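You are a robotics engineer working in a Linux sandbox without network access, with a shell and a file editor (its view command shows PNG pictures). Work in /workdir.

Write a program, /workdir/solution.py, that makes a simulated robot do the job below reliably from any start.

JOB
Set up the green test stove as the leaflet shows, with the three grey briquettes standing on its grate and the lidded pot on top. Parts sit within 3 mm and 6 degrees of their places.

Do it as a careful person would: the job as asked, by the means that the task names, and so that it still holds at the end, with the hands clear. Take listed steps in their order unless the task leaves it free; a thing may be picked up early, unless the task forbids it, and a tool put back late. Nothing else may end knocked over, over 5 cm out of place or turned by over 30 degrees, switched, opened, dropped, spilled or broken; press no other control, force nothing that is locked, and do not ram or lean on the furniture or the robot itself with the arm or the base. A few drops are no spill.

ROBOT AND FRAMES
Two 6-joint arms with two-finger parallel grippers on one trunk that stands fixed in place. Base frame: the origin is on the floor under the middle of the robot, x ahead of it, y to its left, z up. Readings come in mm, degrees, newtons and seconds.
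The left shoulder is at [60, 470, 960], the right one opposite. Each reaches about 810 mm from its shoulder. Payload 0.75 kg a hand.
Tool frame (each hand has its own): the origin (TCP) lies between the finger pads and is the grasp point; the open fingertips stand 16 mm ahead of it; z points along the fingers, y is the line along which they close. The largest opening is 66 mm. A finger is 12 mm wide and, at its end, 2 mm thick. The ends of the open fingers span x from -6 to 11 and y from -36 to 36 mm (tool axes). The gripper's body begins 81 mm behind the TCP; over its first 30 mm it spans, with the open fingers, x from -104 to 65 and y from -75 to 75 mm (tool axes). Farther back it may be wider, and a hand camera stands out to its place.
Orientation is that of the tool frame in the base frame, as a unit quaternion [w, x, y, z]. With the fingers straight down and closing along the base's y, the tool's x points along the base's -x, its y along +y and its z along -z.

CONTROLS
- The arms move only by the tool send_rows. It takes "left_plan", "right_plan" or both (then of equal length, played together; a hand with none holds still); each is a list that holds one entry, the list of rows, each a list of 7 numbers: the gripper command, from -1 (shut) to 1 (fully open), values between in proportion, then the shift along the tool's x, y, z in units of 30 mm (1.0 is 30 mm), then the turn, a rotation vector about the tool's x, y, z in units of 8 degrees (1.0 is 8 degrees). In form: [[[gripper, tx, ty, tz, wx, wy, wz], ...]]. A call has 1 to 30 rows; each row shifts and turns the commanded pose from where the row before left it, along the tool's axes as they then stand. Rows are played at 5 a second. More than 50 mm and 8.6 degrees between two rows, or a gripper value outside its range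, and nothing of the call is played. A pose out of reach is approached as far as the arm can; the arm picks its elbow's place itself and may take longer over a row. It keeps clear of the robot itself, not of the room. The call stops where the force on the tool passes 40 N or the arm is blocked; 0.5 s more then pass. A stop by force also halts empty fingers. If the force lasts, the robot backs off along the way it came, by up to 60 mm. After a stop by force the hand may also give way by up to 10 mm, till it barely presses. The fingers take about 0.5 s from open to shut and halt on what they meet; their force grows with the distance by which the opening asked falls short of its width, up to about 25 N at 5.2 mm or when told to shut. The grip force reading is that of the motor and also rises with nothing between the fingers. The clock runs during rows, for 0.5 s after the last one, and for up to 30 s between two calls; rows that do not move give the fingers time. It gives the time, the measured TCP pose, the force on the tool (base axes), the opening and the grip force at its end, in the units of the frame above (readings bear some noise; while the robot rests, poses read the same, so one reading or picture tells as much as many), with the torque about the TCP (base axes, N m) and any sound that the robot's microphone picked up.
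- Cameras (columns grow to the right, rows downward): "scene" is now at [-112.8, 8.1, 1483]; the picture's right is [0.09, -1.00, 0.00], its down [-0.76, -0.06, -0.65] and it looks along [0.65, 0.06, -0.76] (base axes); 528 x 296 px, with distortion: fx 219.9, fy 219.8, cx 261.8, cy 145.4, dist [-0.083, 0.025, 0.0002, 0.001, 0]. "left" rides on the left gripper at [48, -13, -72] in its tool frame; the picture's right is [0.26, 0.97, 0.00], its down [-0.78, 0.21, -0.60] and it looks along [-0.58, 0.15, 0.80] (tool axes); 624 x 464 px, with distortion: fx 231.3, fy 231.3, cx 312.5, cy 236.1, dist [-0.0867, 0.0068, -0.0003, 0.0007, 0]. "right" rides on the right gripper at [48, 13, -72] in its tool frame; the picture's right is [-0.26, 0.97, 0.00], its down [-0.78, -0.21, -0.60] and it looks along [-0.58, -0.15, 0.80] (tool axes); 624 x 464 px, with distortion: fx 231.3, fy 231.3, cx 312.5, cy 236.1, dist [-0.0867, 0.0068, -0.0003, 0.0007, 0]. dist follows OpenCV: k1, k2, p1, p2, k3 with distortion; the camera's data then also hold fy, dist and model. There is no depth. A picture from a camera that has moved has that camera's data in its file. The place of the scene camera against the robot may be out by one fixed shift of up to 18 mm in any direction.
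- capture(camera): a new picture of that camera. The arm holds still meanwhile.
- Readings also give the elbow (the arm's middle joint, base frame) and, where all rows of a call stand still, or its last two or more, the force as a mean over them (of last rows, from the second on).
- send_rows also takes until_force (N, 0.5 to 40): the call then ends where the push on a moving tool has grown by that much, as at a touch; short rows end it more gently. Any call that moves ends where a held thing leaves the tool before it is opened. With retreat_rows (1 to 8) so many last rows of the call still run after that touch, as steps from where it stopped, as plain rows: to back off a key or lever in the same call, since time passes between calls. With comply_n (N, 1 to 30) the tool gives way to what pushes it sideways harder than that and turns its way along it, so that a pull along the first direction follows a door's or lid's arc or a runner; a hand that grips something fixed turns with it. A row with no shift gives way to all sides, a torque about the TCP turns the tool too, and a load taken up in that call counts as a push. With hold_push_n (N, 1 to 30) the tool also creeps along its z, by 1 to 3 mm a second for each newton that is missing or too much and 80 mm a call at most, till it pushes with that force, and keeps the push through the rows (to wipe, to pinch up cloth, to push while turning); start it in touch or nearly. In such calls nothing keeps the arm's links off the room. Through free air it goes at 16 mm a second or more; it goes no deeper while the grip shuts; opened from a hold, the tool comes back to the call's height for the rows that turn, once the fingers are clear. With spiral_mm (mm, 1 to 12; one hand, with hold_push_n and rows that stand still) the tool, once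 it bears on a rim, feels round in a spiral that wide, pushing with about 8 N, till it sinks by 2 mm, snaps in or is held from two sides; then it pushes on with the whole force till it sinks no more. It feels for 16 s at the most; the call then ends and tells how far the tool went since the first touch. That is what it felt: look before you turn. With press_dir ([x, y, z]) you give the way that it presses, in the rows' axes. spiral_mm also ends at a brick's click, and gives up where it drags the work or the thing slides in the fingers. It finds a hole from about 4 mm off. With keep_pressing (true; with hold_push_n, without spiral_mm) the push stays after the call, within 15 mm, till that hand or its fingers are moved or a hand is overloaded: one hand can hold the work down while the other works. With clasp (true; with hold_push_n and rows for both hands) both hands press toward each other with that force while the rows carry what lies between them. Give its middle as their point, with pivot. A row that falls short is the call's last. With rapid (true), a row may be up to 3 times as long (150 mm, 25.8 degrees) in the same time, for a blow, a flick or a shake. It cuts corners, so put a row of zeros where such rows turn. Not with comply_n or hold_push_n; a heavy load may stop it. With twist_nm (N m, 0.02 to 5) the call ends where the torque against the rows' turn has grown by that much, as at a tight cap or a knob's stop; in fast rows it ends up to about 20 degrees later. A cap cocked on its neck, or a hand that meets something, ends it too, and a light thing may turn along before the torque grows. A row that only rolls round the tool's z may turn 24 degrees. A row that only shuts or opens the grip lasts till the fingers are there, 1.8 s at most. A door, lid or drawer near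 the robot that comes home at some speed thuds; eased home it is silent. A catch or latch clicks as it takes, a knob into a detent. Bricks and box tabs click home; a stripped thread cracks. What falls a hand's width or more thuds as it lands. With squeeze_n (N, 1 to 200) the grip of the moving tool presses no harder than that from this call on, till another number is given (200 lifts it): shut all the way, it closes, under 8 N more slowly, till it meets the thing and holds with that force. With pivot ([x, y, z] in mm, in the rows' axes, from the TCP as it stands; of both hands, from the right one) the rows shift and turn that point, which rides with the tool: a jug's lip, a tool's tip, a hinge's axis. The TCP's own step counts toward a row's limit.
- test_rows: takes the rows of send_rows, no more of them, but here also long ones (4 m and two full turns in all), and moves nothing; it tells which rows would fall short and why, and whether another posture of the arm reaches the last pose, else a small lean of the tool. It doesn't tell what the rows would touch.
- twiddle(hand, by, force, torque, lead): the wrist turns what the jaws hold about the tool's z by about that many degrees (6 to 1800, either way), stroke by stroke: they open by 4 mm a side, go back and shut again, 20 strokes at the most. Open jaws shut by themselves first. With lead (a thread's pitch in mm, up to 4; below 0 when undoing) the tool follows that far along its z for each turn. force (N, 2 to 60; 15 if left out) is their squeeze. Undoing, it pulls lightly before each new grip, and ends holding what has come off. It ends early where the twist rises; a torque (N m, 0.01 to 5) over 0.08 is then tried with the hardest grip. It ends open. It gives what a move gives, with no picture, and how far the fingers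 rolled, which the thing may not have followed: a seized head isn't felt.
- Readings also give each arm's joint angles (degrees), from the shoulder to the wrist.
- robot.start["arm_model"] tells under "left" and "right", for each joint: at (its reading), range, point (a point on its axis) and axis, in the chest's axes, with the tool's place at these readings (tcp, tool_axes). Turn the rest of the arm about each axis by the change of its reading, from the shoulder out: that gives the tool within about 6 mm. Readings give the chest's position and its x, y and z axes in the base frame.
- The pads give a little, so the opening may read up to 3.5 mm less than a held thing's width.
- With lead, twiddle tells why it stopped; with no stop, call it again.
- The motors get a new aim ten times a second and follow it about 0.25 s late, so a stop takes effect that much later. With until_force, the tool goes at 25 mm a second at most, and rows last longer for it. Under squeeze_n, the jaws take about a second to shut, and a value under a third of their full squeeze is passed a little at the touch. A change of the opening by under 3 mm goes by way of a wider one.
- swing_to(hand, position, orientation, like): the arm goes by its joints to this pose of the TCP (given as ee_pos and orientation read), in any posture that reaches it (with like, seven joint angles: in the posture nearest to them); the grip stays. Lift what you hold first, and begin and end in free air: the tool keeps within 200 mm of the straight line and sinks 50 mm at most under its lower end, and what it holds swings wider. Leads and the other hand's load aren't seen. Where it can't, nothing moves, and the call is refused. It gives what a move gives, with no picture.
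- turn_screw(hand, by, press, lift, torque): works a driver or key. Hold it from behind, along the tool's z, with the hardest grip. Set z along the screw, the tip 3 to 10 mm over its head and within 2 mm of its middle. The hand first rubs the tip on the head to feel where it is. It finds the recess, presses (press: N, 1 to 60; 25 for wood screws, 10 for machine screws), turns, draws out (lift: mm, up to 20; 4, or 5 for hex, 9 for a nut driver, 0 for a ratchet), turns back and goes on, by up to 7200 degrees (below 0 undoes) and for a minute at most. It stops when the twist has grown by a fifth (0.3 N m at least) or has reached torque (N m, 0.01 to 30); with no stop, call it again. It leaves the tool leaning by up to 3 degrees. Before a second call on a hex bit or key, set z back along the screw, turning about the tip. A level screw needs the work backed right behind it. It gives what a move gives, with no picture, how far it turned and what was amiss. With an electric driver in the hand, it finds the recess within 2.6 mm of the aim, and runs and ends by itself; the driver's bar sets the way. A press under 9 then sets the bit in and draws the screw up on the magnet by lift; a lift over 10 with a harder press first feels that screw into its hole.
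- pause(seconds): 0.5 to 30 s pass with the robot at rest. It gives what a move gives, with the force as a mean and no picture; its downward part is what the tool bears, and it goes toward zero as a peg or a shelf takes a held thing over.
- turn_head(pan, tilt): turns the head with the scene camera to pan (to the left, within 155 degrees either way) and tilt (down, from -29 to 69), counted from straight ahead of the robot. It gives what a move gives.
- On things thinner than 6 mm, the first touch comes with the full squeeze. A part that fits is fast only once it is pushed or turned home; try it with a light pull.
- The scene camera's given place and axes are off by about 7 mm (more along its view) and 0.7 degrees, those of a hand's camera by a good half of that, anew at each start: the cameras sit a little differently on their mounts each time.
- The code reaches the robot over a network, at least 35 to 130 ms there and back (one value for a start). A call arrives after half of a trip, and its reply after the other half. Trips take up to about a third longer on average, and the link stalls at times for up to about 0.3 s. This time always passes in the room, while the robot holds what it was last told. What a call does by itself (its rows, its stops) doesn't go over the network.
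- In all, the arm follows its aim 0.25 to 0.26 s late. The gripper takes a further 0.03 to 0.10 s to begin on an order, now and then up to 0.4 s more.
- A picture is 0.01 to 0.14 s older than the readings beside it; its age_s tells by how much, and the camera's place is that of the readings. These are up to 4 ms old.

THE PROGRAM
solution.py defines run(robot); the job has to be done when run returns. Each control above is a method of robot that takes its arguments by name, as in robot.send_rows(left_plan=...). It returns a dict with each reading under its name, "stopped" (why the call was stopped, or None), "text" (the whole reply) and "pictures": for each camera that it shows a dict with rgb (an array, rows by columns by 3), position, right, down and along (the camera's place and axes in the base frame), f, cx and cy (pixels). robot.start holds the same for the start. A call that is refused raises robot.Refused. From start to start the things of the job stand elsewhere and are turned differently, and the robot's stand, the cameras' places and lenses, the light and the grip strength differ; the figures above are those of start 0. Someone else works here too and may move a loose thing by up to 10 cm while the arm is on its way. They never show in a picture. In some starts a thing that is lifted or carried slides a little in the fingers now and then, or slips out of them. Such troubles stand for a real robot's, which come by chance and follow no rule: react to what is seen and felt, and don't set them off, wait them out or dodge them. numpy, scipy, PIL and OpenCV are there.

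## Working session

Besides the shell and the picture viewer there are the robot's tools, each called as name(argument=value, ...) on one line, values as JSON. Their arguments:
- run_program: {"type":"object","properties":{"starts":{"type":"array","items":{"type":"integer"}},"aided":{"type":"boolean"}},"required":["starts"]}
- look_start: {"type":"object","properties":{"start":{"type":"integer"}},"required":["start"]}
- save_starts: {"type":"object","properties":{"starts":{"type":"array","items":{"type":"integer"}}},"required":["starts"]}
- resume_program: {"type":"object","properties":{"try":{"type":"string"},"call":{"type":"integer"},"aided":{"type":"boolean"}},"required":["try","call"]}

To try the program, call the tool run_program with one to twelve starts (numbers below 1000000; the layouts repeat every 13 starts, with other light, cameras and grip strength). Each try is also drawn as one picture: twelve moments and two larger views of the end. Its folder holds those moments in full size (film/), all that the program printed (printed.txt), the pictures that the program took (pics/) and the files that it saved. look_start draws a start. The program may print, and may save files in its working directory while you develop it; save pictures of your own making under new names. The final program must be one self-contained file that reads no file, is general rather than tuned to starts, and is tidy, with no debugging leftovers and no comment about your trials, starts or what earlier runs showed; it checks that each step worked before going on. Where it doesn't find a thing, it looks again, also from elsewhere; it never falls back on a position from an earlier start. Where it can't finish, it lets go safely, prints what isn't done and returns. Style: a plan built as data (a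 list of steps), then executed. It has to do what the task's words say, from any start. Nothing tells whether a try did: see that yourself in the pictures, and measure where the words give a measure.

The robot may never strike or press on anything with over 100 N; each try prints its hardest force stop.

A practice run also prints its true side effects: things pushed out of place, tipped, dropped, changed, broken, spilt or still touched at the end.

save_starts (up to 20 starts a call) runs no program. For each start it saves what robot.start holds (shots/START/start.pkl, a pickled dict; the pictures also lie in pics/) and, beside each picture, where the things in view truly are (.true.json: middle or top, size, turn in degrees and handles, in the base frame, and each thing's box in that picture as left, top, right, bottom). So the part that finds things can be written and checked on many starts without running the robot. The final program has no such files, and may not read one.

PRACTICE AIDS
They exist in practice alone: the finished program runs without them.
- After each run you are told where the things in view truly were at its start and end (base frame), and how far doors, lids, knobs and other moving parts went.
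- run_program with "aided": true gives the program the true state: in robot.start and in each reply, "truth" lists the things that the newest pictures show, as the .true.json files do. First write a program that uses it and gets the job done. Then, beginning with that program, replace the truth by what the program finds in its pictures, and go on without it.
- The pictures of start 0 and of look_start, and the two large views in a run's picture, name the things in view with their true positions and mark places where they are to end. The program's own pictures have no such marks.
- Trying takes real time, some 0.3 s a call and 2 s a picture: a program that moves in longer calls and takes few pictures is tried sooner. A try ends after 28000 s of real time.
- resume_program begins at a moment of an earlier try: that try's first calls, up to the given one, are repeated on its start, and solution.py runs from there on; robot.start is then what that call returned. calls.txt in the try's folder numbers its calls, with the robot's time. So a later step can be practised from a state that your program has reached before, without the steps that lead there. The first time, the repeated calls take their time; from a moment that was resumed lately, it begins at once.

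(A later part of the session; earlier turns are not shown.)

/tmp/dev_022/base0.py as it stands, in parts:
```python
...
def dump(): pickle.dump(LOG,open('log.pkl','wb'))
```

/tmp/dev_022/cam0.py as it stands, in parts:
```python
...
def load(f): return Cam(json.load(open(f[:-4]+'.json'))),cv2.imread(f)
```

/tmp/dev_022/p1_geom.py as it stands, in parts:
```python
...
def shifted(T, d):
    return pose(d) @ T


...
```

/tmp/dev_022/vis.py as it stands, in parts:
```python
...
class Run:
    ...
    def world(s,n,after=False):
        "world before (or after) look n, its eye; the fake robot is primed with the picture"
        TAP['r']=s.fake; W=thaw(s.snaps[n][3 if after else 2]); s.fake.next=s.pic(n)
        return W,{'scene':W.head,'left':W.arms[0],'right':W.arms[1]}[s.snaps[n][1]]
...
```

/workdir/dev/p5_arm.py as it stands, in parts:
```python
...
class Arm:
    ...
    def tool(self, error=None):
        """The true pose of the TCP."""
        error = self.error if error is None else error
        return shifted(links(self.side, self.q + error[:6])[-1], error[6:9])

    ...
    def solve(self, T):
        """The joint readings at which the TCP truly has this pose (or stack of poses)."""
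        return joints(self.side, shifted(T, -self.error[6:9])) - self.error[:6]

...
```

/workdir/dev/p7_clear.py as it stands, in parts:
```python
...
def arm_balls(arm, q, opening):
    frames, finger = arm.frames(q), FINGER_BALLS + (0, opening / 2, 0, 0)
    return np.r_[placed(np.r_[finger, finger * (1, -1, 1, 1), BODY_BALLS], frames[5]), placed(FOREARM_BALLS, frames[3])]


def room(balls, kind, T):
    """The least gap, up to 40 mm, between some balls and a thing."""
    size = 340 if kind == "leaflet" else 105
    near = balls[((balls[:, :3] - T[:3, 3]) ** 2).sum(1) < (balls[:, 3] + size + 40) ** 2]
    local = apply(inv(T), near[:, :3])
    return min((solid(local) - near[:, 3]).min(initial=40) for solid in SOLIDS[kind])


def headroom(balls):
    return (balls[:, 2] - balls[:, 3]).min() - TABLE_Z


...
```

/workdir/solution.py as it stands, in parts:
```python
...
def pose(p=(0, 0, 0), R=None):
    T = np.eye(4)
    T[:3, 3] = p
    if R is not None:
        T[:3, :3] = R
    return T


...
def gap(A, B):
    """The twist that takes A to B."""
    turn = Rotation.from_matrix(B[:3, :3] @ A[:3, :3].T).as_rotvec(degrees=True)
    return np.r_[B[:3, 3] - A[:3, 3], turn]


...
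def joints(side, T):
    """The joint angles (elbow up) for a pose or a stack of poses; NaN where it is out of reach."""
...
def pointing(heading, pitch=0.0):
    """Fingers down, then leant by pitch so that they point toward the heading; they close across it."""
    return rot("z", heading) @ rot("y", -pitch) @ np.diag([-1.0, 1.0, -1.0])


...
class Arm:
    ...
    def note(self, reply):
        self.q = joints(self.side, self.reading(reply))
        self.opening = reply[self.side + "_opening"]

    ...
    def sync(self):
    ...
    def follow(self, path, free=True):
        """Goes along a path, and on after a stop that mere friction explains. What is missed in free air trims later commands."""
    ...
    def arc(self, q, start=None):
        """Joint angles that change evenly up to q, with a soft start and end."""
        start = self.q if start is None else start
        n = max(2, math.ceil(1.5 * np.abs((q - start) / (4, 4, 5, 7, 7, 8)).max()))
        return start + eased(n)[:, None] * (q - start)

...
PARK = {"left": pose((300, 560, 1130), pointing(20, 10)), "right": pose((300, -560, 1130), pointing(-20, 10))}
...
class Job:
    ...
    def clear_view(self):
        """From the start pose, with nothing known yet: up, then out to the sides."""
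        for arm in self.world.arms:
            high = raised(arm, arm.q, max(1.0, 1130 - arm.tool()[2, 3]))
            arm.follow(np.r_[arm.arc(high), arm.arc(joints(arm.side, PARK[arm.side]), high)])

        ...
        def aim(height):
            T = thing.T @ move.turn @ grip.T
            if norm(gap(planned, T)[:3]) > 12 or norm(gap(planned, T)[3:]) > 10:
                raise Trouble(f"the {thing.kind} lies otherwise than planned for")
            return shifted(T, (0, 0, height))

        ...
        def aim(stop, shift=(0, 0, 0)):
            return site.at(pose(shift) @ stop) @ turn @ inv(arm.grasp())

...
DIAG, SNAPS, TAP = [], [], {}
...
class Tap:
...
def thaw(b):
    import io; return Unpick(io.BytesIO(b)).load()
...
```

```bash
cd /workdir && cat dev/p3_vision.py; cat dev/tail.py | head -120
```

```text
# ---------------------------------------------------------------- fitting meshes to pictures

class Body:
    """A thing with a mesh and a believed pose."""

    def __init__(self, kind, T, mesh=None):
        self.kind, self.T, self.mesh = kind, T, mesh or MESH[kind]
        self.held = False
        self.lost = False                       # in hand or not, it was not seen where it should be
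        self.step = None                        # the step of the plan for which it was put in place
        self.votes = None                       # the evidence for each yaw, as long as that is unsure
        self.match, self.seen = 0.0, 0          # in the latest fit: the share of edge points that matched, and their number

    def correct(self, step):
        self.T = nudged(self.T, step)


class Edges:
    """Points on a body's visible edges, with the change of colour expected across each."""

    def __init__(self, body, points, runs, change=None, vague=None):
        self.body, self.points, self.runs, self.change, self.vague = body, points, runs, change, vague

    def response(self, slope):
        """How well changes of colour suit the points. Where one side's colour is vague, any change counts in part."""
        size = np.linalg.norm(slope, axis=-1) + 1e-6
        along = np.maximum((slope * self.change).sum(-1), 0)
        return np.maximum(along * along / size, size * self.vague)


class View:
    """One picture with its camera."""

    def __init__(self, picture):
        self.rgb = np.asarray(picture["rgb"], np.float32)
        self.f = np.array([picture["f"], picture.get("fy", picture["f"])])
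        self.centre = np.array([picture["cx"], picture["cy"]])
        self.dist = np.array(picture.get("dist", np.zeros(5)), float)
        axes = np.array([picture["right"], picture["down"], picture["along"]], float).T
        self.T = pose(picture["position"], Rotation.from_matrix(axes).as_matrix())
        self.blurs = {}
        self.free = np.zeros(self.rgb.shape[:2], np.float32)
        self.free[2:-2, 2:-2] = 1
        radii = np.arange(0, 2.6, 0.02)
        growth = np.diff(radii * (1 + radii ** 2 * np.polyval(self.dist[[4, 1, 0]], radii ** 2))) / 0.02
        self.widest = radii[np.argmax(np.r_[growth, 0] < 0.25)]     # beyond this the lens model folds back

    def blurred(self, sigma):
        if sigma not in self.blurs:
            self.blurs[sigma] = cv2.GaussianBlur(self.rgb, (0, 0), sigma)
        return self.blurs[sigma]

    def pixels(self, rays):
        k1, k2, p1, p2, k3 = self.dist
        x, y = rays[..., 0], rays[..., 1]
        r2 = np.minimum(x * x + y * y, self.widest ** 2)
        gain = 1 + r2 * (k1 + r2 * (k2 + r2 * k3))
        bent = np.stack([x * gain + 2 * p1 * x * y + p2 * (r2 + 2 * x * x),
                         y * gain + 2 * p2 * x * y + p1 * (r2 + 2 * y * y)], -1)
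        return bent * self.f + self.centre

    def rays(self, points):
        local = apply(inv(self.T), points)
        return local[..., :2] / np.maximum(local[..., 2:], 5.0)

    def sample(self, image, rays):
        uv = self.pixels(rays).astype(np.float32)
        return cv2.remap(image, uv[..., 0], uv[..., 1], cv2.INTER_LINEAR)

    def shows(self, rays):
        return (self.sample(self.free, rays) > 0.99) & (np.linalg.norm(rays, axis=-1) < self.widest)

    def silhouette(self, mesh, T, margin):
        mask = np.zeros(self.free.shape, np.uint8)
        borders = np.linspace(mesh.quads, np.roll(mesh.quads, -1, 1), 5).transpose(1, 2, 0, 3).reshape(-1, 20, 3)
        for border in self.pixels(self.rays(apply(T, borders))):
            cv2.fillPoly(mask, [np.round(border).astype(np.int32)], 1)
        return cv2.dilate(mask, np.ones((2 * margin + 1,) * 2)) > 0

    def colours(self):
        """For each family of colours, where the picture has it."""
        red, green, blue = np.moveaxis(self.blurred(0.7) + 8, 2, 0)
        warmth, blueness = np.log(red / green), np.log(blue / green)
        table = (warmth > 0.8) & (blueness < 0.2)
        light = np.maximum(red, green) / (np.median(red[table]) if table.any() else 200)
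        leafy = (warmth < -0.18) & (blueness < -0.05)
        return {"table": table, "green": leafy, "dark": (warmth < 0.6) & (light < 0.62) & (blueness < 0.45) & ~leafy,
                "pale": (np.abs(warmth) < 0.3) & (np.abs(blueness) < 0.3) & (light > 0.55) & ~leafy,
                "clay": (warmth > 0.25) & (warmth < 0.8) & (blueness < -0.1) & (light > 0.4)}

    def across(self, points, ahead):
        """The rays to edge points and the unit normals of the edges in the picture."""
        rays = self.rays(points)
        return rays, unit(self.rays(ahead) - rays)[..., ::-1] * (1, -1)

    def edges(self, bodies, others=(), count=520, anywhere=False, telling=False):
        """The visible edges of some bodies, given the others that may hide them or lie behind."""
        if not bodies:
            return []
        everything = list(dict.fromkeys([*bodies, *others]))
        quads = np.concatenate([apply(inv(self.T) @ b.T, b.mesh.quads) for b in everything])
        paint = np.concatenate([b.mesh.colours * (0.5 + 0.5 * np.maximum(b.mesh.normals @ b.T[2, :3], -0.3))[:, None]
                                for b in everything] + [[TABLE]])
        found = []
        for body in bodies:
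            eye = apply(inv(body.T), self.T[:3, 3])
            spacing = 2.0 * norm(eye) / self.f[0]
            points, runs, tells = body.mesh.outline(eye, spacing)
            if telling:
                points, runs = np.r_[points[:1], points[tells]], np.r_[runs[:1], runs[tells]]
            elif len(points) > count:
                points, runs, _ = body.mesh.outline(eye, spacing * len(points) / count)
            rays, normals = self.across(apply(body.T, points), apply(body.T, points + 0.2 * runs))
            keep = np.linalg.norm(rays, axis=1) < self.widest if anywhere else self.shows(rays[None])[0]
            edge = Edges(body, points[:0], runs[:0])
            if keep.any():
                side = 1.2 * normals[keep] / self.f[0]
                face, depth = cast(quads, np.concatenate([rays[keep], rays[keep] + side, rays[keep] - side]))
                face, depth = face.reshape(3, -1), depth.reshape(3, -1)
                change = paint[face[1]] - paint[face[2]]
                contrast = np.linalg.norm(change, axis=1) / (paint[face[1]] + paint[face[2]] + 40).mean(1)
                good = (depth[0] > apply(inv(self.T) @ body.T, points[keep])[:, 2] - 0.8) & (contrast > 0.12)
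                keep[keep] = good
                vague = np.maximum(0.3 * (face[1:] < 0), 0.8 * (paint[face[1:]].sum(2) == 0)).max(0)
                edge = Edges(body, points[keep], runs[keep], unit(change[good]), vague[good])
            found.append(edge)
        return found

    def measure(self, edge, reach):
        """Looks up to reach pixels across each edge point: the rays found, the normals and the weights."""
        rays, normals = self.across(apply(edge.body.T, edge.points), apply(edge.body.T, edge.points + 0.2 * edge.runs))
        steps = np.arange(-reach - 1.5, reach + 1.6, 0.5)
        probes = rays[:, None] + normals[:, None] * (steps / self.f[0])[:, None]
        colours = self.sample(self.blurred(0.7), probes)
        response = edge.response((colours[:, 2:] - colours[:, :-2]).swapaxes(0, 1)).T
        strength = response / (colours[:, 1:-1].mean(2) + 40) * self.shows(probes)[:, 1:-1]
        middle = response[:, 1:-1]
        peak = (middle >= response[:, :-2]) & (middle > response[:, 2:]) & (strength[:, 1:-1] > 0.025)
        merit = peak * np.sqrt(np.clip(strength[:, 1:-1], 0, 0.3)) * np.exp(-0.5 * (steps[2:-2] / (0.8 * reach)) ** 2)
        k, rows = merit.argmax(1) + 1, np.arange(len(rays))
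        before, at, after = (response[rows, k + i] for i in (-1, 0, 1))
        offset = steps[k + 1] + 0.25 * (before - after) / np.minimum(before - 2 * at + after, -1e-6)
        weight = (merit.max(1) > 0) * np.clip(strength[rows, k] / 0.12, 0, 1)
        return rays + normals * (np.where(weight > 0, offset, 0) / self.f[0])[:, None], normals, weight

    def residuals(self, edge, found, normals):
        """How far (pixels) edge points lie from what was found, and the derivatives by the body's and camera's twists."""
        world = apply(edge.body.T, edge.points)
        local = apply(inv(self.T), world)
        depth = np.maximum(local[:, 2:], 5.0)
        rays = local[:, :2] / depth
        slope = np.c_[normals, -(normals * rays).sum(1)] * self.f[0] / depth @ self.T[:3, :3].T
        J = np.c_[slope, np.radians(np.cross(world - edge.body.T[:3, 3], slope)),
                  -slope, -np.radians(np.cross(world - self.T[:3, 3], slope))]
        return ((rays - found) * normals).sum(1) * self.f[0], J

    def slack(self, body):
        """Within how many pixels a body's edges can be expected to fit."""
        return max(1.0, body.mesh.rough * self.f[0] / norm(body.T[:3, 3] - self.T[:3, 3]))

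    def leeway(self, edge, prior):
        """By how many pixels an edge may be off, given the covariance of the body's and the camera's twists."""
        J = self.residuals(edge, *self.measure(edge, 1)[:2])[1]
        return math.sqrt(np.mean((J @ prior * J).sum(1)))

    def fit(self, bodies, others, prior):
        """Moves the bodies and the camera till the edges lie on those in the picture. Held bodies ride with the camera.

        prior is the covariance of their twists, the camera's last. Gives the covariance after the fit.
        """
        riders = [b for b in dict.fromkeys([*bodies, *others]) if b.held]
        columns = [np.r_[6 * i:6 * i + 6, len(prior) - 6:len(prior)] for i in range(len(bodies))]
        stiffness, moved = np.linalg.inv(prior), np.zeros(len(prior))
        edges = self.edges(bodies, others)
        widest = np.clip([2.5 * self.leeway(e, prior[np.ix_(c, c)]) if len(e.points) else 0 for e, c in zip(edges, columns)], 3, 20)
        for turn in range(3 + math.ceil(math.log(widest.max() / 2, 1.5))):
            if turn % 3 == 2:
                edges = self.edges(bodies, others)
            reaches = np.maximum(np.round(2 * widest / 1.5 ** max(turn - 1, 0)) / 2, [round(2 * self.slack(b)) for b in bodies])
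            measured = [(e, c, r, self.measure(e, r)) for e, c, r in zip(edges, columns, reaches) if len(e.points)]
            for _ in range(3):
                H, g = stiffness.copy(), stiffness @ moved
                for edge, c, reach, (found, normals, weight) in measured:
                    error, J = self.residuals(edge, found, normals)
                    weight = 0.7 * weight / (1 + (error / (0.35 * reach)) ** 2) ** 2 / self.slack(edge.body) ** 2
                    H[np.ix_(c, c)] += J.T @ (J * weight[:, None])
                    g[c] += J.T @ (weight * error)
                step = -np.linalg.solve(H, g)
                moved += step
                for body, c in zip(bodies, columns):
                    body.correct(step[c[:6]])
                before, self.T = self.T, nudged(self.T, step[-6:])
                for body in riders:
                    body.T = self.T @ inv(before) @ body.T
        self.rate(bodies, others)
        return np.linalg.inv(H)

    def rate(self, bodies, others):
        """Notes for each body how many of its edge points are in view and what share of them matches."""
        for edge in self.edges(bodies, others):
            body = edge.body
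            body.match, body.seen = 0.0, len(edge.points)
            if body.seen:
                found, normals, weight = self.measure(edge, round(3 * self.slack(body)))
                body.match = float(np.mean((np.abs(self.residuals(edge, found, normals)[0]) < self.slack(body)) & (weight > 0)))

    def scores(self, edge, poses, gauge):
        """How well a body's edges, blurred by gauge pixels, suit the picture at each of a stack of poses."""
        rays, normals = self.across(apply(poses, edge.points), apply(poses, edge.points + 0.2 * edge.runs))
        a, b = (self.sample(self.blurred(0.8 * gauge), rays + normals * side * gauge / self.f[0]) for side in (1, -1))
        strength = np.minimum(edge.response(a - b) / ((a + b).mean(2) / 2 + 40), 0.5)
        shown = self.shows(rays)
        return (np.sqrt(strength) * shown).sum(1) / np.maximum(shown.sum(1), 0.5 * len(edge.points))

    def search(self, bodies, others, pivot, prior, gauges=(5, 3, 2, 1)):
        """The rigid motion of some bodies, drawn as a twist about a pivot, that best suits the picture."""
        edges = [e for e in self.edges(bodies, others, 110, True) if len(e.points) > 8]
        random = np.random.default_rng(0)
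        best = np.zeros((1, 6))
        for turn, gauge in enumerate(gauges):
            count, scatter = (1000, 0.3 * 0.55 ** turn) if turn else (3000, 1.2)
            twists = np.r_[best, best[random.integers(len(best), size=count)]
                           + scatter * random.multivariate_normal(np.zeros(6), prior, count)]
            motions = nudged(pivot, twists) @ inv(pivot)
            total = np.zeros(len(twists))
            for edge in edges:
                total += len(edge.points) * self.scores(edge, motions @ edge.body.T, gauge)
            best = twists[np.argsort(-total)[:60 // (turn + 1)]]
        return nudged(pivot, best[0]) @ inv(pivot)

    def scan(self, body, others, radius, yaws):
        """The best of the places and turns round a body's pose, with its score."""
        home = body.T
        pixel = norm(home[:3, 3] - self.T[:3, 3]) / self.f[0]
        stride = max(1.3 * pixel, radius / 8)
        span = np.arange(-math.ceil(radius / stride), math.ceil(radius / stride) + 1) * stride
        shifts = np.array([(x, y, 0, 0, 0, 0) for x in span for y in span if math.hypot(x, y) <= radius + stride / 2])
        best = (-1.0, home)
        for yaw in yaws:
            body.T = nudged(home, (0, 0, 0, 0, 0, yaw))
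            edge = self.edges([body], others, 180, True)[0]
            if len(edge.points) > 8:
                poses = nudged(body.T, shifts)
                scores = self.scores(edge, poses, max(1, round(0.6 * stride / pixel)))
                best = max(best, (scores.max(), poses[scores.argmax()]), key=lambda entry: entry[0])
        body.T = home
        return best

    def evidence(self, body, others, yaws):
        """For each yaw of a nearly round body: how much its keys, notches or handles speak for it."""
        home, votes = body.T, np.zeros(len(yaws))
        pixel = norm(home[:3, 3] - self.T[:3, 3]) / self.f[0]
        others = [b for b in others if norm(b.T[:3, 3] - home[:3, 3]) < 170]
        for i, yaw in enumerate(yaws):
            body.T = nudged(home, (0, 0, 0, 0, 0, yaw - yaw_of(home)))
            edge = self.edges([body], others, telling=True)[0]
            if len(edge.points) > 3:
                votes[i] = (self.scores(edge, body.T[None], max(1, round(0.9 / pixel)))[0] - 0.2) * 2 * len(edge.points)
        body.T = home
        return votes


# ================= development only =================
import pickle, time, traceback, json, os
np.set_printoptions(precision=1, suppress=True, linewidth=200)
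CONF = __CONF__
DIAG, SNAPS, TAP = [], [], {}
KIND = {'silver ash pan':'pan','black grate':'grate','grey test briquette':'briquette','clay fire ring':'ring','black pot rest':'rest','silver test pot':'pot','silver pot lid':'lid','green stove body':'stove'}
def D(*a): DIAG.append('%4d %4.0f ' % (TAP['r'].n, TAP['r'].t) + ' '.join(str(x) for x in a))
class Tap:
    def __init__(s, r): s.r, s.start, s.Refused, s.n, s.t, s.last, s.truth = r, r.start, r.Refused, 0, 0, r.start, []
    def __getattr__(s, name):
        f = getattr(s.r, name)
        def g(**k):
            s.n += 1; out = f(**k); s.t = out.get('t', s.t)
            if 'left_opening' in out: s.last = out
            if name == 'capture': s.truth = out.get('truth', [])
            if name == 'capture' and s.n < 12 and k['camera'] == 'scene': D('NAMES', sorted({t['name'] for t in s.truth if t['name'] not in KIND}))
            if out.get('stopped'): D('STOPPED', out['stopped'][:75], [round(out[h + '_joint angles'][3]) for h in ('left', 'right')])
            if 'sound' in out and out['sound']: D('SOUND', out['sound'])
            return out
        return g
class Pick(pickle.Pickler):
    def persistent_id(s, o):
        if isinstance(o, Tap): return ('robot', 0)
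        if isinstance(o, Mesh): return ('mesh', [k for k, m in MESH.items() if m is o][0])
        if isinstance(o, Step): return ('step', [i for i, p in enumerate(PLAN) if p is o][0])
        if isinstance(o, type) and o.__name__ in ('Job', 'World', 'Arm', 'Head', 'Body', 'Grip', 'Site'): return ('cls', o.__name__)
class Unpick(pickle.Unpickler):
    def persistent_load(s, p): return TAP['r'] if p[0] == 'robot' else MESH[p[1]] if p[0] == 'mesh' else PLAN[p[1]] if p[0] == 'step' else globals()[p[1]]
def freeze(o):
    import io; b = io.BytesIO(); Pick(b).dump(o); return b.getvalue()
def thaw(b):
    import io; return Unpick(io.BytesIO(b)).load()
def wrapm(cls, name, before=None, after=None):
    if not hasattr(cls, name): return
    f = getattr(cls, name)
    def g(self, *a, **k):
        c = before(self, *a, **k) if before else None
        r = f(self, *a, **k)
        if after: after(self, r, c, *a, **k)
        return r
    setattr(cls, name, g)
def truth_of(b):
    c = [t for t in TAP['r'].truth if KIND.get(t['name']) == b.kind]
    return min(c, key=lambda t: norm(np.array(t['centre']) - b.T[:3, 3])) if c else None
def after_look(w, r, c, eye):
    SNAPS.append((TAP['r'].n, eye.side, c, freeze(w), TAP['r'].truth))
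    o = ' '.join('%s%.0f' % (b.kind[:2].upper() if b.held else b.kind[:2], 100 * b.match) + ('' if b in r[1] or b.held and not b.lost else '!') for b in w.things if b.seen > 15)
    known = TAP.setdefault('known', [])
    for t in TAP['r'].truth:
        held = any(a.load and a.load.kind == KIND.get(t['name']) and norm(a.load.T[:3, 3] - t['centre']) < 70 for a in w.arms)
        if not held and not any(n == t['name'] and norm(np.subtract(p, t['centre'])) < 2.5 for n, p in known):
            if any(n == t['name'] for n, p in known) and not any(b.kind == KIND.get(t['name']) and norm((apply(b.T, (0, 0, t['size'][2] / 2)) - t['centre'])) < 16 and t['tilt'] < 3 for b in w.things if b.kind != 'stove') and TAP['r'].t > 45: D('TRUTH', t['name'], t['centre'], t['yaw'], 'tilt', t['tilt'])
            known.append((t['name'], t['centre']))
    if eye.load:
        g = gap(TAP['g0'], eye.grasp()); t = truth_of(eye.load)
        o += ' | slid %s tilt %.1f' % (g, tilt_of(eye.load.T)) + (' true %s' % t['tilt'] if t else '')
        if 'site' in TAP: o += ' off %s' % (inv(TAP['site'].at()) @ eye.load.T)[:3, 3]
    D('  look', eye.side, o)
def after_jaws(a, r, c, opening, **k):
    D('  jaws %.0f -> %.1f' % (opening, a.opening))
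wrapm(Job, 'lift', lambda j, a: TAP.update(g0=a.grasp()))
def after_lead(a, r, c, start, path):
    if a.load and TAP.get('inserting'):
        at = lambda T: (inv(TAP['site'].at()) @ T @ a.grasp())[:3, 3]
        D('    aim', at(a.frames(path[-1])[5]), 'at', at(a.tool()), 'q', a.q[1:3].round())
wrapm(Arm, 'lead', None, after_lead)
def after_follow(a, r, c, path, free=True, **k):
    if not free: pass
    elif a.load and free and 'site' not in TAP:
        p = a.command(a.q); LOADS[a.load.kind] += 1e-4; s = gap(a.command(a.q), p)[2]; LOADS[a.load.kind] -= 1e-4
        D('  weight', a.load.kind, '%.1f' % (1e4 * LOADS[a.load.kind] + gap(a.frames(path[-1])[5], a.tool())[2] / s))
    elif CONF.get('moves') and norm(gap(a.frames(path[-1])[5], a.tool())[:3]) > 3: D('  moved', len(path), 'miss', gap(a.frames(path[-1])[5], a.tool()))
def before_pick(j, m):
    TAP['move'] = m; TAP.pop('site', None)
    D('PICK', m.thing.kind, m.thing.T[:3, 3], m.arm.side, 'pitch %.0f w %.0f cost %.1f' % (tilt_of(m.grip.T @ np.diag([1, 1, -1, 1])), m.grip.width, m.cost), 'to', 'goal' if m.site.step else m.site.at()[:3, 3])
def before_put(j, arm, site): TAP['site'] = site; return arm.load
def after_put(j, r, b, arm, site):
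    t, o = truth_of(b), ''
    if t and site.base and truth_of(site.base):
        u = truth_of(site.base); T = lambda t: flat(*t['centre'][:2], t['foot_top_z'][0], t['yaw'])
        B = T(u) @ flat(0, 0, 0, yaw_of(site.base.T) - u['yaw'] - wrap(yaw_of(site.base.T) - u['yaw'], LOOKS[site.base.kind].period))
        o = 'true %s tilt %s' % (np.array(misfit(Body(b.kind, T(t)), B @ site.place)), t['tilt'])
        x = -arm.tool()[:3, 0] * (1, 1, 0); x = unit(x); H = np.array([x[:2], (-x[1], x[0])])
        o += ' fwd/left bel %s true %s' % (H @ (b.T - site.at())[:2, 3], H @ (T(t) - B @ site.place)[:2, 3])
    D('PUT', b.kind, np.array(misfit(b, site.at())), o)
def before_step(j, *a):
    TAP['inserting'] = 0
    if not any(x.load for x in j.world.arms): TAP['saves'][TAP['r'].n] = freeze(j)
    D('STEP', a[0].words) if TAP.get('step') is not a[0] else D('  again')
    TAP['step'] = a[0]
    if CONF.get('until') and a[0].kind == CONF['until']: raise KeyboardInterrupt
_init = Trouble.__init__
Trouble.__init__ = lambda s, *a: (_init(s, *a), D('TROUBLE', *a))[0]
wrapm(World, 'look', lambda w, eye: freeze(w), after_look); wrapm(Arm, 'jaws', None, after_jaws); wrapm(Arm, 'follow', None, after_follow)
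wrapm(World, 'census', lambda w, *a: list(w.things), lambda w, r, c, *a: [b for b in w.things if b not in c] and D('  found', ' '.join('%s(%.0f,%.0f,%.0f%s)' % (b.kind[:2], *b.T[:2, 3], yaw_of(b.T), ',lying' if tilt_of(b.T) > 20 else '') for b in w.things if b not in c), 'missing', w.missing()))
wrapm(World, 'vote', None, lambda w, r, c, v, b: b.votes is None and D('  sure', b.kind, '%.0f' % yaw_of(b.T)))
wrapm(Job, 'insert', lambda *a: TAP.update(inserting=1), lambda j, r, c, arm, site, poses: (TAP.update(inserting=0), D('  insert', arm.load.kind if site.step else 'table', r, (inv(site.at()) @ arm.tool() @ arm.grasp())[:3, 3]))); wrapm(Job, 'pick', before_pick); wrapm(Job, 'put', before_put, after_put); wrapm(Job, 'recover', before_step); wrapm(Job, 'regain', lambda j, b: D('REGAIN', b.kind, b.T[:3, 3])); wrapm(World, 'forget', lambda w, b: D('FORGET', b.kind, b.T[:3, 3], '%.2f' % b.match, b.seen))
_run = run
def run(robot):
    TAP['r'] = r = Tap(robot); TAP['saves'] = {}; t0 = time.time()
    try:
        if CONF.get('resume'):
            folder, call = CONF['resume']; r.n = call
            job = thaw(pickle.load(open('/workdir/runs/%s/log.pkl' % folder, 'rb'))[1][call])
            Job.__new__ = lambda cls, *a: job if a else object.__new__(cls)
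            Job.__init__ = Job.survey = lambda s, *a: None
        _run(r)
    except KeyboardInterrupt:
        pass
    except Exception:
        DIAG.append(traceback.format_exc()[-500:]); print('CRASH', traceback.format_exc()[-80:])
    D('END %.0f s real, %.0f s cpu' % (time.time() - t0, time.process_time()))
    open('diag.txt', 'w').write('\n'.join(DIAG) + '\n'); pickle.dump((SNAPS, TAP['saves']), open('log.pkl', 'wb'))
```

```bash
cd /workdir && grep -n -v "aim \[" runs/023_start31/diag.txt | sed -n '/first pot rest/,$p' | cut -c1-190 | head -60; cat dev/show.py dev/vis.py | head -60
```

```text
229: 353  580 STEP set the first pot rest in its notch
230: 353  580 PICK rest [315.7  87.7 749.5] left pitch 30 w 16 cost 3.3 to goal
231: 356  589   jaws 34 -> 33.7
232: 357  589   look left st71 ri22! pa92 re89 re82 re90
233: 359  591   look left st68 pa82 re86 re77 re73
234: 360  593 TROUBLE the fingers met something on their way round the rest
235: 360  593   again
236: 361  595 REGAIN rest [315.7  87.6 749.5]
237: 361  595 FORGET rest [315.7  87.6 749.5] 0.86 185
238: 364  603   jaws 66 -> 65.7
239: 365  603   look left st76 le69 ri90 pa100 po73 br66 br40! re81 re83
240: 365  603   found re(315,87,4) missing []
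241: 365  603 PICK rest [314.8  87.2 750. ] left pitch 30 w 16 cost 3.3 to goal
242: 368  616   jaws 34 -> 33.7
243: 369  616   look left st65 ri62 pa92 re82 re92 re89
244: 371  618   look left st66 pa84 re76 re87 re94
245: 376  626 TROUBLE the fingers met something on their way round the rest
246: 376  626   again
247: 377  628 REGAIN rest [316.2  86.5 749.8]
248: 377  628 FORGET rest [316.2  86.5 749.8] 0.94 181
249: 380  637   jaws 66 -> 65.7
250: 381  637   look left st76 le71 ri89 pa100 po78 br48 br48 re82 re87
251: 381  637   found re(315,87,4) missing []
252: 381  637 PICK rest [314.6  87.3 750. ] left pitch 30 w 16 cost 3.3 to goal
253: 384  649   jaws 34 -> 33.7
254: 385  649   look left st60 ri48 pa98 re81 re97 re95
255: 387  651   look left st68 pa89 re75 re89 re94
256: 392  660 TROUBLE the fingers met something on their way round the rest
257: 392  660   again
258: 393  662 REGAIN rest [316.1  86.5 749.9]
259: 393  662 FORGET rest [316.1  86.5 749.9] 0.94 171
260: 396  670   jaws 66 -> 65.7
261: 397  670   look left st78 le61 ri90 pa96 po76 br72 br37! br85 re86 re84
262: 397  670   found re(314,88,4) missing []
263: 397  670 PICK rest [314.1  87.5 750. ] left pitch 30 w 16 cost 3.3 to goal
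264: 400  682   jaws 34 -> 33.7
265: 401  682   look left st65 ri39! pa98 re82 re94 re86
266: 403  685   look left st65 le48 pa87 re78 re90 re89
267: 408  694 TROUBLE the fingers met something on their way round the rest
268: 408  694   again
269: 409  696 REGAIN rest [315.7  86.7 749.8]
270: 409  696 FORGET rest [315.7  86.7 749.8] 0.89 145
271: 412  705   jaws 66 -> 65.7
272: 413  705 TRUTH black pot rest [303.0, 107.0, 758.0] -175.0 tilt 90
273: 413  705   look left st72 le50 ri88 pa96 po82 br54 br39! br61 re89 re85
274: 417  718   look scene st86 le88 ri89 pa70 li95 po90 br35! br38! re90 re91
275: 420  724   look scene st86 le91 ri91 pa64 li96 po91 br27! br40! re90 re86
276: 423  730   look scene st79 le85 ri88 pa80 li95 po87 br39! br38! re85 re83
277: 426  736   look scene st88 le82 ri89 pa74 li95 po91 br24! br54 re90 re89
278: 430  748   jaws 66 -> 65.5
279: 431  748   look right 
280: 434  762   look left st70 le82 ri90 pa100 br39! br24! br45! re92 re96
281: 438  779   look right st65 ri83 pa81 br37! br62
282: 441  788   look right ri68 pa57 li97
283: 444  800   look left st62 le78 pa100 po81 re95
284: 447  815   look right st63 ri78 pa85 li98
285: 447  815 PICK rest [300.9 264.8 749.7] left pitch 10 w 38 cost 3.0 to goal
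286: 451  831   jaws 56 -> 55.7
287: 452  831   look left st68 le77 ri92 pa96 po79 br38! br42! re92 re96
288: 454  837   look left st74 le44! ri71 pa100 po100 re88 re93
# show.py run size cols n[:kind,kind][r] ...   overlays of the belief after a look (r: raw crop, no dots)
exec(open('dev/vis.py').read())
R=Run(sys.argv[1]); size=int(sys.argv[2]); ims=[]
for a in sys.argv[4:]:
    raw=a.endswith('!'); n,_,k=a.rstrip('!').partition(':'); W,v=R.view(int(n)); B=[b for b in W.things if not k or b.kind in k.split(',') or 'held' in k and b.held]
    ims.append(label(overlay(v,B,W.things,size=size,whole=not k,flip=R.snaps[int(n)][1]!='scene',dots=not raw),a))
sheet(ims,int(sys.argv[3]))
import sys,os,json,pickle,glob,time
D='/workdir/dev'
for f in sorted(glob.glob(D+'/p[1-9]_*.py')): exec(compile(open(f).read(),f,'exec'))
JOINT_SIGN = {'left': np.array([-1, 1, 1, -1, 1, -1]), 'right': np.ones(6)}
np.set_printoptions(precision=2,suppress=True,linewidth=170)
def picture(f):
    d=json.load(open(f[:-4]+'.json')); d['rgb']=cv2.imread(f)[:,:,::-1].copy(); return d
def overlay(v,bodies,others=(),pad=12,size=400,flip=True,whole=False,dots=True):
    pts=[]
    for e in v.edges(bodies,others):
        if not len(e.points): continue
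        m=v.measure(e,3); err=v.residuals(e,*m[:2])[0]
        pts+=[(uv,(0,255,0) if abs(r)<1 and w>0 else (0,255,255) if w>0 else (255,0,255)) for uv,r,w in zip(v.pixels(v.rays(apply(e.body.T,e.points))),err,m[2])]
    uv=np.array([p for p,_ in pts]) if pts and not whole else np.array([[0,0],v.rgb.shape[1::-1]])
    c=(uv.min(0)+uv.max(0))/2; s=size/((uv.max(0)-uv.min(0)).max()+2*pad)
    k=-s if flip else s
    M=np.array([[k,0,size/2-k*c[0]],[0,k,size/2-k*c[1]]])
    im=(255*(v.rgb[:,:,::-1]/255)**0.7); im[v.free<1]=im[v.free<1]*0.7+(50,20,0)
    im=cv2.warpAffine(im.astype(np.uint8),M,(size,size),flags=cv2.INTER_CUBIC)
    for p,col in pts*dots: cv2.circle(im,tuple(int(x) for x in np.round((M@np.r_[p,1])*16)),16,col,-1,cv2.LINE_AA,4)
    return im
def sheet(ims,cols,out='pics/m.png'):
    ims=list(ims)
    while len(ims)%cols: ims.append(np.zeros_like(ims[0]))
    cv2.imwrite(out,np.vstack([np.hstack(ims[i:i+cols]) for i in range(0,len(ims),cols)]))
def label(im,t): cv2.putText(im,t,(3,14),0,0.45,(0,255,255),1,cv2.LINE_AA); return im

def qR(q): return Rotation.from_quat([q[1],q[2],q[3],q[0]]).as_matrix()
def jq(r,h): return np.array(r[h+'_joint angles'])[[0,1,3,4,5,6]]*JOINT_SIGN[h]
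def rT(r,h): return pose(r[h+'_ee_pos'],qR(r[h+'_orientation']))
KIND={'silver ash pan':'pan','black grate':'grate','grey test briquette':'briquette','clay fire ring':'ring','black pot rest':'rest','silver test pot':'pot','silver pot lid':'lid','green stove body':'stove'}
KIND['stove leaflet']='leaflet'
def true_bodies(tr):
    tr={(t['name'],round(t['centre'][0]/20),round(t['centre'][1]/20)):t for t in tr}.values()
    return [Body(KIND[t['name']],flat(*t['centre'][:2],t['foot_top_z'][0],t['yaw']+(90 if 'leaf' in t['name'] else 0))) for t in tr if t['name'] in KIND]
class Fake:
    def __init__(s,start): s.start=start; s.next=None
    def capture(s,camera): return {'pictures':{camera:s.next}}
def survey_logs():
    for f in sorted(glob.glob('runs/01[13]_*/log.pkl')):
        LOG,st,sc,E=pickle.load(open(f,'rb')); yield f[5:-8],LOG,st,sc

_t=open(D+'/tail.py').read(); TAP={'r':None}
exec(_t[_t.index('class Unpick'):_t.index('def freeze')]); exec(_t[_t.index('def thaw'):_t.index('def wrapm')])
class Run:
    def __init__(s,name):
        s.dir=glob.glob('/workdir/runs/%s*'%name)[0]; sn,s.saves=pickle.load(open(s.dir+'/log.pkl','rb')); s.snaps={x[0]:x for x in sn}; s.fake=Fake(None)
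    def pic(s,n):
        fs=sorted(glob.glob(s.dir+'/pics/*.png'),key=lambda f:int(os.path.basename(f).split('_')[0])); f=fs[sorted(s.snaps).index(n)-len(s.snaps)]
        assert s.snaps[n][1] in f; return picture(f)
    def world(s,n,after=False):
        "world before (or after) look n, its eye; the fake robot is primed with the picture"
        TAP['r']=s.fake; W=thaw(s.snaps[n][3 if after else 2]); s.fake.next=s.pic(n)
```

```bash
cd /workdir && sed -n '354,362p;370,378p' runs/023_start31/calls.txt | cut -c1-200; cat > /tmp/a.py <<'E'
exec(open('dev/vis.py').read())
R=Run('023_start31')
W,eye=R.world(371,True)
print(eye.q, eye.tool()[:3], eye.trim, eye.error)
for dz in (0,10,20,30,38):
    T=shifted(eye.tool(),(0,0,-dz)); q=eye.solve(T)
    print(dz,q,[(b.kind,round(room(arm_balls(eye,q,34),b.kind,b.T),1)) for b in W.things if room(arm_balls(eye,q,34),b.kind,b.T)<39], headroom(arm_balls(eye,q,34)))
for t in R.snaps[371][4]: print(t['name'],t['centre'],t['yaw'])
E
python3 /tmp/a.py; python3 dev/show.py 023_start31 560 2 369! 371!
```

```text
354 586.6 s send_rows
355 587.4 s send_rows
356 588.7 s send_rows
357 588.8 s capture
358 591.1 s send_rows
359 591.1 s capture
360 592.8 s send_rows
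361 595.0 s send_rows
362 601.0 s send_rows
370 617.9 s send_rows
371 618.0 s capture
372 619.9 s send_rows
373 621.5 s send_rows
374 623.0 s send_rows
375 624.6 s send_rows
376 626.2 s send_rows
377 628.3 s send_rows
378 634.7 s send_rows
[-70.72  26.31 104.03  43.38  50.26  77.95] [[  0.87   0.08   0.48 311.23]
 [  0.06  -1.     0.05  89.19]
 [  0.49  -0.02  -0.87 833.82]] [ 0.05  0.29  0.43  0.09 -0.55  0.01] [ 0.54  0.11 -0.37 -4.89 -0.94  2.28 13.46  0.81 -0.72 -6.37 -0.12  1.44 -0.09 -0.18 -0.04]
0 [-70.72  26.31 104.03  43.38  50.26  77.95] [('rest', np.float64(28.3))] 67.55469262765041
10 [-70.72  27.54 104.3   44.21  49.09  76.7 ] [('rest', np.float64(18.6))] 57.55469262765041
20 [-70.72  28.8  104.51  45.07  47.96  75.42] [('rest', np.float64(9.4))] 47.554692627650525
30 [-70.72  30.1  104.66  45.97  46.86  74.12] [('rest', np.float64(4.2))] 37.5546926276503
38 [-70.72  31.16 104.74  46.71  46.    73.06] [('rest', np.float64(4.2))] 29.55469262765041
silver ash pan [433.0, 82.0, 770.0] -45.0
black grate [451.0, 101.0, 824.0] 52.0
grey test briquette [443.0, 125.0, 839.0] -155.0
grey test briquette [478.0, 93.0, 839.0] -115.0
grey test briquette [431.0, 81.0, 839.0] 143.0
clay fire ring [450.0, 100.0, 849.0] -45.0
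black pot rest [366.0, 283.0, 770.0] 34.0
black pot rest [288.0, 269.0, 770.0] -139.0
black pot rest [305.0, 94.0, 770.0] -175.0
silver test pot [611.0, 291.0, 780.0] -93.0
silver pot lid [634.0, -250.0, 768.0] -87.0
green stove body [450.0, 100.0, 785.0] -45.0
pink serving spoon [647.0, 38.0, 757.0] 166.0
```

View /workdir/pics/m.png

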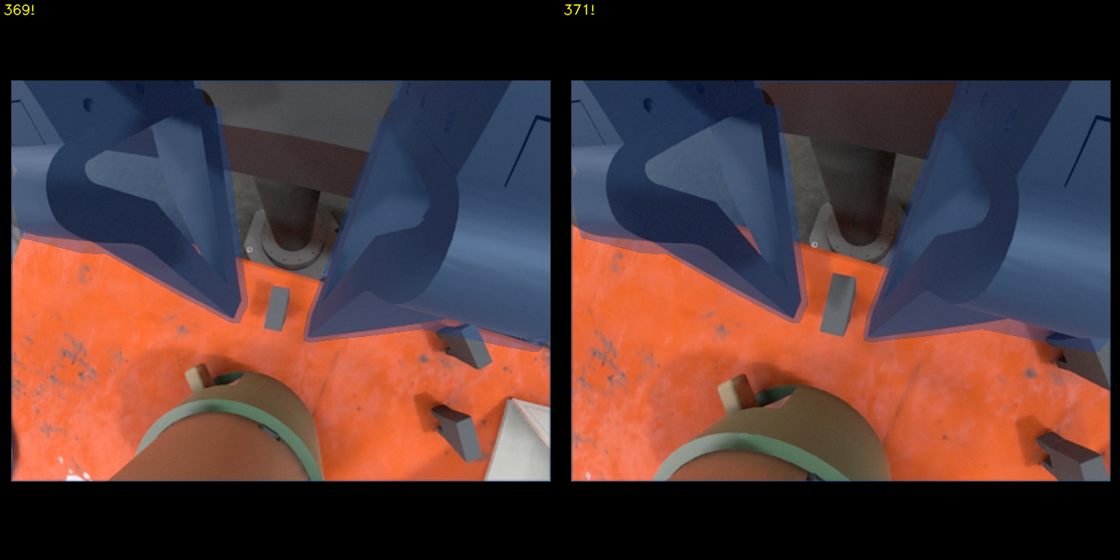

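```bash
cd /workdir && cat dev/x_lift.py | head -30; cat dev/build.py; cat > dev/x_self.py <<'E'

def run(robot):
    TAP['r'] = r = Tap(robot); TAP['saves'] = {}
    job = thaw(pickle.load(open('/workdir/runs/023_start31/log.pkl', 'rb'))[1][365])
    arm = job.world.arms[0]
    rep = robot.pause(seconds=0.5); arm.note(rep); arm.sync()
    def test(T):
        w = gap(arm.aim, T); R = arm.aim[:3, :3].T
        return robot.test_rows(left_plan=[[[0, *(R @ w[:3] / 30).tolist(), *(R @ w[3:] / 8).tolist()]]])
    o = test(shifted(arm.aim, (0, 0, -40))); print({k: v for k, v in o.items() if k != 'pictures'})
    out = []
    base = arm.aim
    for name, R in (('d405back', pointing(180, -30)), ('p0', pointing(180, 0)), ('q0', pointing(0, 0)), ('q30', pointing(0, 30)), ('s0', pointing(-90, 0)), ('s30', pointing(-45, 30))):
        for y in (200, 90, 0, -100):
            for z in (790, 900):
                lo, hi = 100, 420
                while hi - lo > 6:
                    x = (lo + hi) / 2; t = test(pose((x, y, z), R))['text']
                    ok = 'short' not in t or 'none' in t.lower()
                    if ok: hi = x
                    else: lo = x; why = t
                out.append((name, y, z, hi, why, pose((hi, y, z), R)))
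    pickle.dump(out, open('self.pkl', 'wb'))
E
python3 dev/build.py "" && cat dev/x_self.py >> solution.py
```

```text
def run(robot):
    TAP['r'] = r = Tap(robot); TAP['saves'] = {}
    sn = {s[0]: s for s in pickle.load(open('/workdir/runs/023_start34/log.pkl', 'rb'))[0]}
    w = thaw(sn[296][3]); arm = w.arms[0]; ring = w.of_kind('ring')[0]
    arm.load, arm.hold, arm.width, arm.awkward, ring.held = ring, inv(arm.camera()) @ ring.T, arm.opening, False, True
    home = arm.tool(); h = np.radians(arm.q[0]); u = np.array([np.cos(h), np.sin(h), 0])
    def show(tag):
        F = np.array(r.last['left_force'])
        print(tag, 'z %.0f' % (arm.tool()[2, 3] - home[2, 3]), arm.q[1:3], 'rad %.0f tan %.0f z %.0f' % (F @ u, F @ np.cross((0, 0, 1), u), F[2]), 'c-q', (joints('left', arm.aim) - arm.q)[1:5] if arm.aim is not None else 'STOP')
    show('start')
    for z in (3, 6, 10, 15, 20, 30, 40, 50, 60, 50, 40, 30, 20, 10):
        try: arm.lead(arm.q, arm.solve(shifted(home, (0, 0, z)))[None])
        except Trouble: pass
        show('step')
    for step in (3, 8, 16):
        for z in (70, 10):
            try: arm.lead(arm.q, arm.line(shifted(home, (0, 0, z)), step))
            except Trouble as t: print(str(t)[:40])
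            show('line%d' % step)
import sys,glob
src=''.join(open(f).read() for f in sorted(glob.glob('/workdir/dev/p[0-9]_*.py')))
if len(sys.argv)>1: src+=open('/workdir/dev/tail.py').read().replace('__CONF__','dict(%s)'%sys.argv[1])
open('/workdir/solution.py','w').write(src); compile(src,'s','exec'); print(src.count('\n'),'lines')
1845 lines
```

resume_program(try="023_start31", call=371, aided=true)

```text
start 31: the program crashed; ended at 618 s after 0 calls; force stops 0; side effects: none; picture: runs/025_start31/film.png
truly, at the start (base frame, mm): silver ash pan middle [359.0, -182.0, 764.0], turned -16.0 degrees; black grate middle [458.0, 281.0, 774.0], turned -94.0 degrees; grey test briquette middle [395.0, -52.0, 783.0], turned -147.0 degrees; grey test briquette middle [381.0, -308.0, 783.0], turned -37.0 degrees; grey test briquette middle [501.0, -243.0, 783.0], turned -130.0 degrees; clay fire ring middle [501.0, -96.0, 787.0], turned -89.0 degrees; black pot rest middle [366.0, 283.0, 770.0], turned 34.0 degrees; black pot rest middle [288.0, 269.0, 770.0], turned -139.0 degrees; black pot rest middle [305.0, 94.0, 770.0], turned -175.0 degrees; silver test pot middle [611.0, 291.0, 780.0], turned -93.0 degrees; silver pot lid middle [634.0, -250.0, 768.0], turned -87.0 degrees; green stove body middle [450.0, 100.0, 785.0], turned -45.0 degrees; pink serving spoon middle [647.0, 38.0, 757.0], turned 166.0 degrees; stove leaflet middle [423.0, 565.0, 883.0], turned -90.0 degrees
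truly, at the end (base frame, mm): silver ash pan middle [433.0, 82.0, 770.0], turned -45.0 degrees; grey test briquette middle [443.0, 125.0, 839.0], turned -155.0 degrees; grey test briquette middle [478.0, 93.0, 839.0], turned -115.0 degrees; grey test briquette middle [431.0, 81.0, 839.0], turned 143.0 degrees; clay fire ring middle [450.0, 100.0, 849.0], turned -45.0 degrees; black pot rest middle [366.0, 283.0, 770.0], turned 34.0 degrees; black pot rest middle [288.0, 269.0, 770.0], turned -139.0 degrees; black pot rest middle [305.0, 94.0, 770.0], turned -175.0 degrees; silver test pot middle [611.0, 291.0, 780.0], turned -93.0 degrees; silver pot lid middle [634.0, -250.0, 768.0], turned -87.0 degrees; green stove body middle [450.0, 100.0, 785.0], turned -45.0 degrees; pink serving spoon middle [647.0, 38.0, 757.0], turned 166.0 degrees
Traceback (most recent call last):
  File "solution.py", line 1849, in run
    job = thaw(pickle.load(open('/workdir/runs/023_start31/log.pkl', 'rb'))[1][365])
               ~~~~~~~~~~~~~~~~~~~~~~~~~~~~~~~~~~~~~~~~~~~~~~~~~~~~~~~~~~~~~~~^^^^^
KeyError: 365
```

```bash
cd /workdir && python3 - <<'E'
s=open('dev/x_self.py').read()
s=s.replace("""    job = thaw(pickle.load(open('/workdir/runs/023_start31/log.pkl', 'rb'))[1][365])
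    arm = job.world.arms[0]""","""    sn = {s[0]: s for s in pickle.load(open('/workdir/runs/023_start31/log.pkl', 'rb'))[0]}
    arm = thaw(sn[371][3]).arms[0]""")
s=s.replace("; arm.sync()","").replace("    base = arm.aim\n","    return\n")
s=s.replace("    o = test(shifted","    print(test(shifted(arm.aim, (0, 0, -5)))['text']); print(test(shifted(arm.aim, (-100, 0, 0)))['text'])\n    o = test(shifted")
open('dev/x_self.py','w').write(s)
E
python3 dev/build.py "" && cat dev/x_self.py >> solution.py
```

```text
1845 lines
```

resume_program(try="023_start31", call=371, aided=true)

```text
start 31: the program ran to its end; ended at 619 s after 4 calls; force stops 0; side effects: none; picture: runs/026_start31/film.png
truly, at the start (base frame, mm): silver ash pan middle [359.0, -182.0, 764.0], turned -16.0 degrees; black grate middle [458.0, 281.0, 774.0], turned -94.0 degrees; grey test briquette middle [395.0, -52.0, 783.0], turned -147.0 degrees; grey test briquette middle [381.0, -308.0, 783.0], turned -37.0 degrees; grey test briquette middle [501.0, -243.0, 783.0], turned -130.0 degrees; clay fire ring middle [501.0, -96.0, 787.0], turned -89.0 degrees; black pot rest middle [366.0, 283.0, 770.0], turned 34.0 degrees; black pot rest middle [288.0, 269.0, 770.0], turned -139.0 degrees; black pot rest middle [305.0, 94.0, 770.0], turned -175.0 degrees; silver test pot middle [611.0, 291.0, 780.0], turned -93.0 degrees; silver pot lid middle [634.0, -250.0, 768.0], turned -87.0 degrees; green stove body middle [450.0, 100.0, 785.0], turned -45.0 degrees; pink serving spoon middle [647.0, 38.0, 757.0], turned 166.0 degrees; stove leaflet middle [423.0, 565.0, 883.0], turned -90.0 degrees
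truly, at the end (base frame, mm): silver ash pan middle [433.0, 82.0, 770.0], turned -45.0 degrees; grey test briquette middle [443.0, 125.0, 839.0], turned -155.0 degrees; grey test briquette middle [478.0, 93.0, 839.0], turned -115.0 degrees; grey test briquette middle [431.0, 81.0, 839.0], turned 143.0 degrees; clay fire ring middle [450.0, 100.0, 849.0], turned -45.0 degrees; black pot rest middle [366.0, 283.0, 770.0], turned 34.0 degrees; black pot rest middle [288.0, 269.0, 770.0], turned -139.0 degrees; black pot rest middle [305.0, 94.0, 770.0], turned -175.0 degrees; silver test pot middle [611.0, 291.0, 780.0], turned -93.0 degrees; silver pot lid middle [634.0, -250.0, 768.0], turned -87.0 degrees; green stove body middle [450.0, 100.0, 785.0], turned -45.0 degrees; pink serving spoon middle [647.0, 38.0, 757.0], turned 166.0 degrees
every row is in reach
every row is in reach
{'stopped': None, 'text': "left hand would fall short: row 1 (row 1: the arm would meet the robot's body; short by 6.0 mm and 0.0 degrees; no clear posture reaches the last pose from here; it does with the tool turned by [-9.0, 10.0, -6.0] degrees about the base axes)", 'left hand would fall short': "row 1 (row 1: the arm would meet the robot's body; short by 6.0 mm and 0.0 degrees; no clear posture reaches the last pose from here; it does with the tool turned by [-9.0, 10.0, -6.0] degrees about the base axes)", 'truth': [{'name': 'silver ash pan', 'centre': [433.0, 82.0, 770.0], 'size': [68.0, 140.0, 29.0], 'yaw': -45.0, 'tilt': 0, 'foot_top_z': [756.0, 785.0]}, {'name': 'grey test briquette', 'centre': [443.0, 125.0, 839.0], 'size': [35.0, 35.0, 66.0], 'yaw': -155.0, 'tilt': 0, 'foot_top_z': [806.0, 872.0]}, {'name': 'grey test briquette', 'centre': [478.0, 93.0, 839.0], 'size': [35.0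, 35.0, 66.0], 'yaw': -115.0, 'tilt': 0, 'foot_top_z': [806.0, 872.0]}, {'name': 'grey test briquette', 'centre': [431.0, 81.0, 839.0], 'size': [35.0, 35.0, 66.0], 'yaw': 143.0, 'tilt': 0, 'foot_top_z': [806.0, 872.0]}, {'name': 'clay fire ring', 'centre': [450.0, 100.0, 849.0], 'size': [131.0, 129.0, 75.0], 'yaw': -45.0, 'tilt': 0, 'foot_top_z': [812.0, 887.0]}, {'name': 'black pot rest', 'centre': [366.0, 283.0, 770.0], 'size': [38.0, 16.0, 40.0], 'yaw': 34.0, 'tilt': 0, 'foot_top_z': [750.0, 790.0]}, {'name': 'black pot rest', 'centre': [288.0, 269.0, 770.0], 'size': [38.0, 16.0, 40.0], 'yaw': -139.0, 'tilt': 0, 'foot_top_z': [750.0, 790.0]}, {'name': 'black pot rest', 'centre': [305.0, 94.0, 770.0], 'size': [38.0, 16.0, 40.0], 'yaw': -175.0, 'tilt': 0, 'foot_top_z': [750.0, 790.0]}, {'name': 'silver test pot', 'centre': [611.0, 291.0, 780.0], 'size': [154.0, 114.0, 60.0], 'yaw': -93.0, 'tilt': 0, 'foot_top_z': [750.0, 810.0]}, {'name': 'silver pot lid', 'centre': [634.0, -250.0, 768.0], 'size': [118.0, 118.0, 37.0], 'yaw': -87.0, 'tilt': 0, 'foot_top_z': [750.0, 787.0]}, {'name': 'green stove body', 'centre': [450.0, 100.0, 785.0], 'size': [150.0, 150.0, 71.0], 'yaw': -45.0, 'tilt': 0, 'foot_top_z': [750.0, 821.0]}, {'name': 'pink serving spoon', 'centre': [647.0, 38.0, 757.0], 'size': [198.0, 56.0, 16.0], 'yaw': 166.0, 'tilt': 1, 'foot_top_z': [748.0, 766.0]}]}
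```

```bash
cd /workdir && cat > dev/x_self.py <<'E'

def run(robot):
    TAP['r'] = r = Tap(robot); TAP['saves'] = {}
    job = Job(r); job.clear_view()
    out = []
    for arm in job.world.arms:
        s = 1 if arm.side == 'left' else -1
        arm.follow(arm.arc(arm.solve(pose((420, s * 100, 1050), pointing(0, 10)))))
        def test(T):
            rows, at = [], arm.aim
            for U in (shifted(T, (430 - T[0, 3], 0, 0)), T):
                w = gap(at, U); R = at[:3, :3].T; at = U
                rows.append([0, *(R @ w[:3] / 30).tolist(), *(R @ w[3:] / 8).tolist()])
            return robot.test_rows(**{arm.side + '_plan': [rows]})['text']
        for name, R in (('q0', pointing(0, 0)), ('q30', pointing(0, 30)), ('s0', pointing(-90 * s, 0)), ('s30', pointing(-45 * s, 30)), ('p0', pointing(-150 * s, 0)))[:5 if s > 0 else 2]:
            for y in (250, 170, 90, 0, -100):
                for z in (770, 850, 950):
                    lo, hi, why = 100, 420, ''
                    while hi - lo > 6:
                        x = (lo + hi) / 2; t = test(pose((x, s * y, z), R))
                        if 'short' not in t: hi = x
                        else: lo = x; why = t
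                    out.append((arm.side, name, y, z, hi, why, pose((hi, s * y, z), R)))
        arm.follow(arm.arc(joints(arm.side, PARK[arm.side])))
    pickle.dump(out, open('self.pkl', 'wb'))
E
python3 dev/build.py "" && cat dev/x_self.py >> solution.py
```

```text
1845 lines
```

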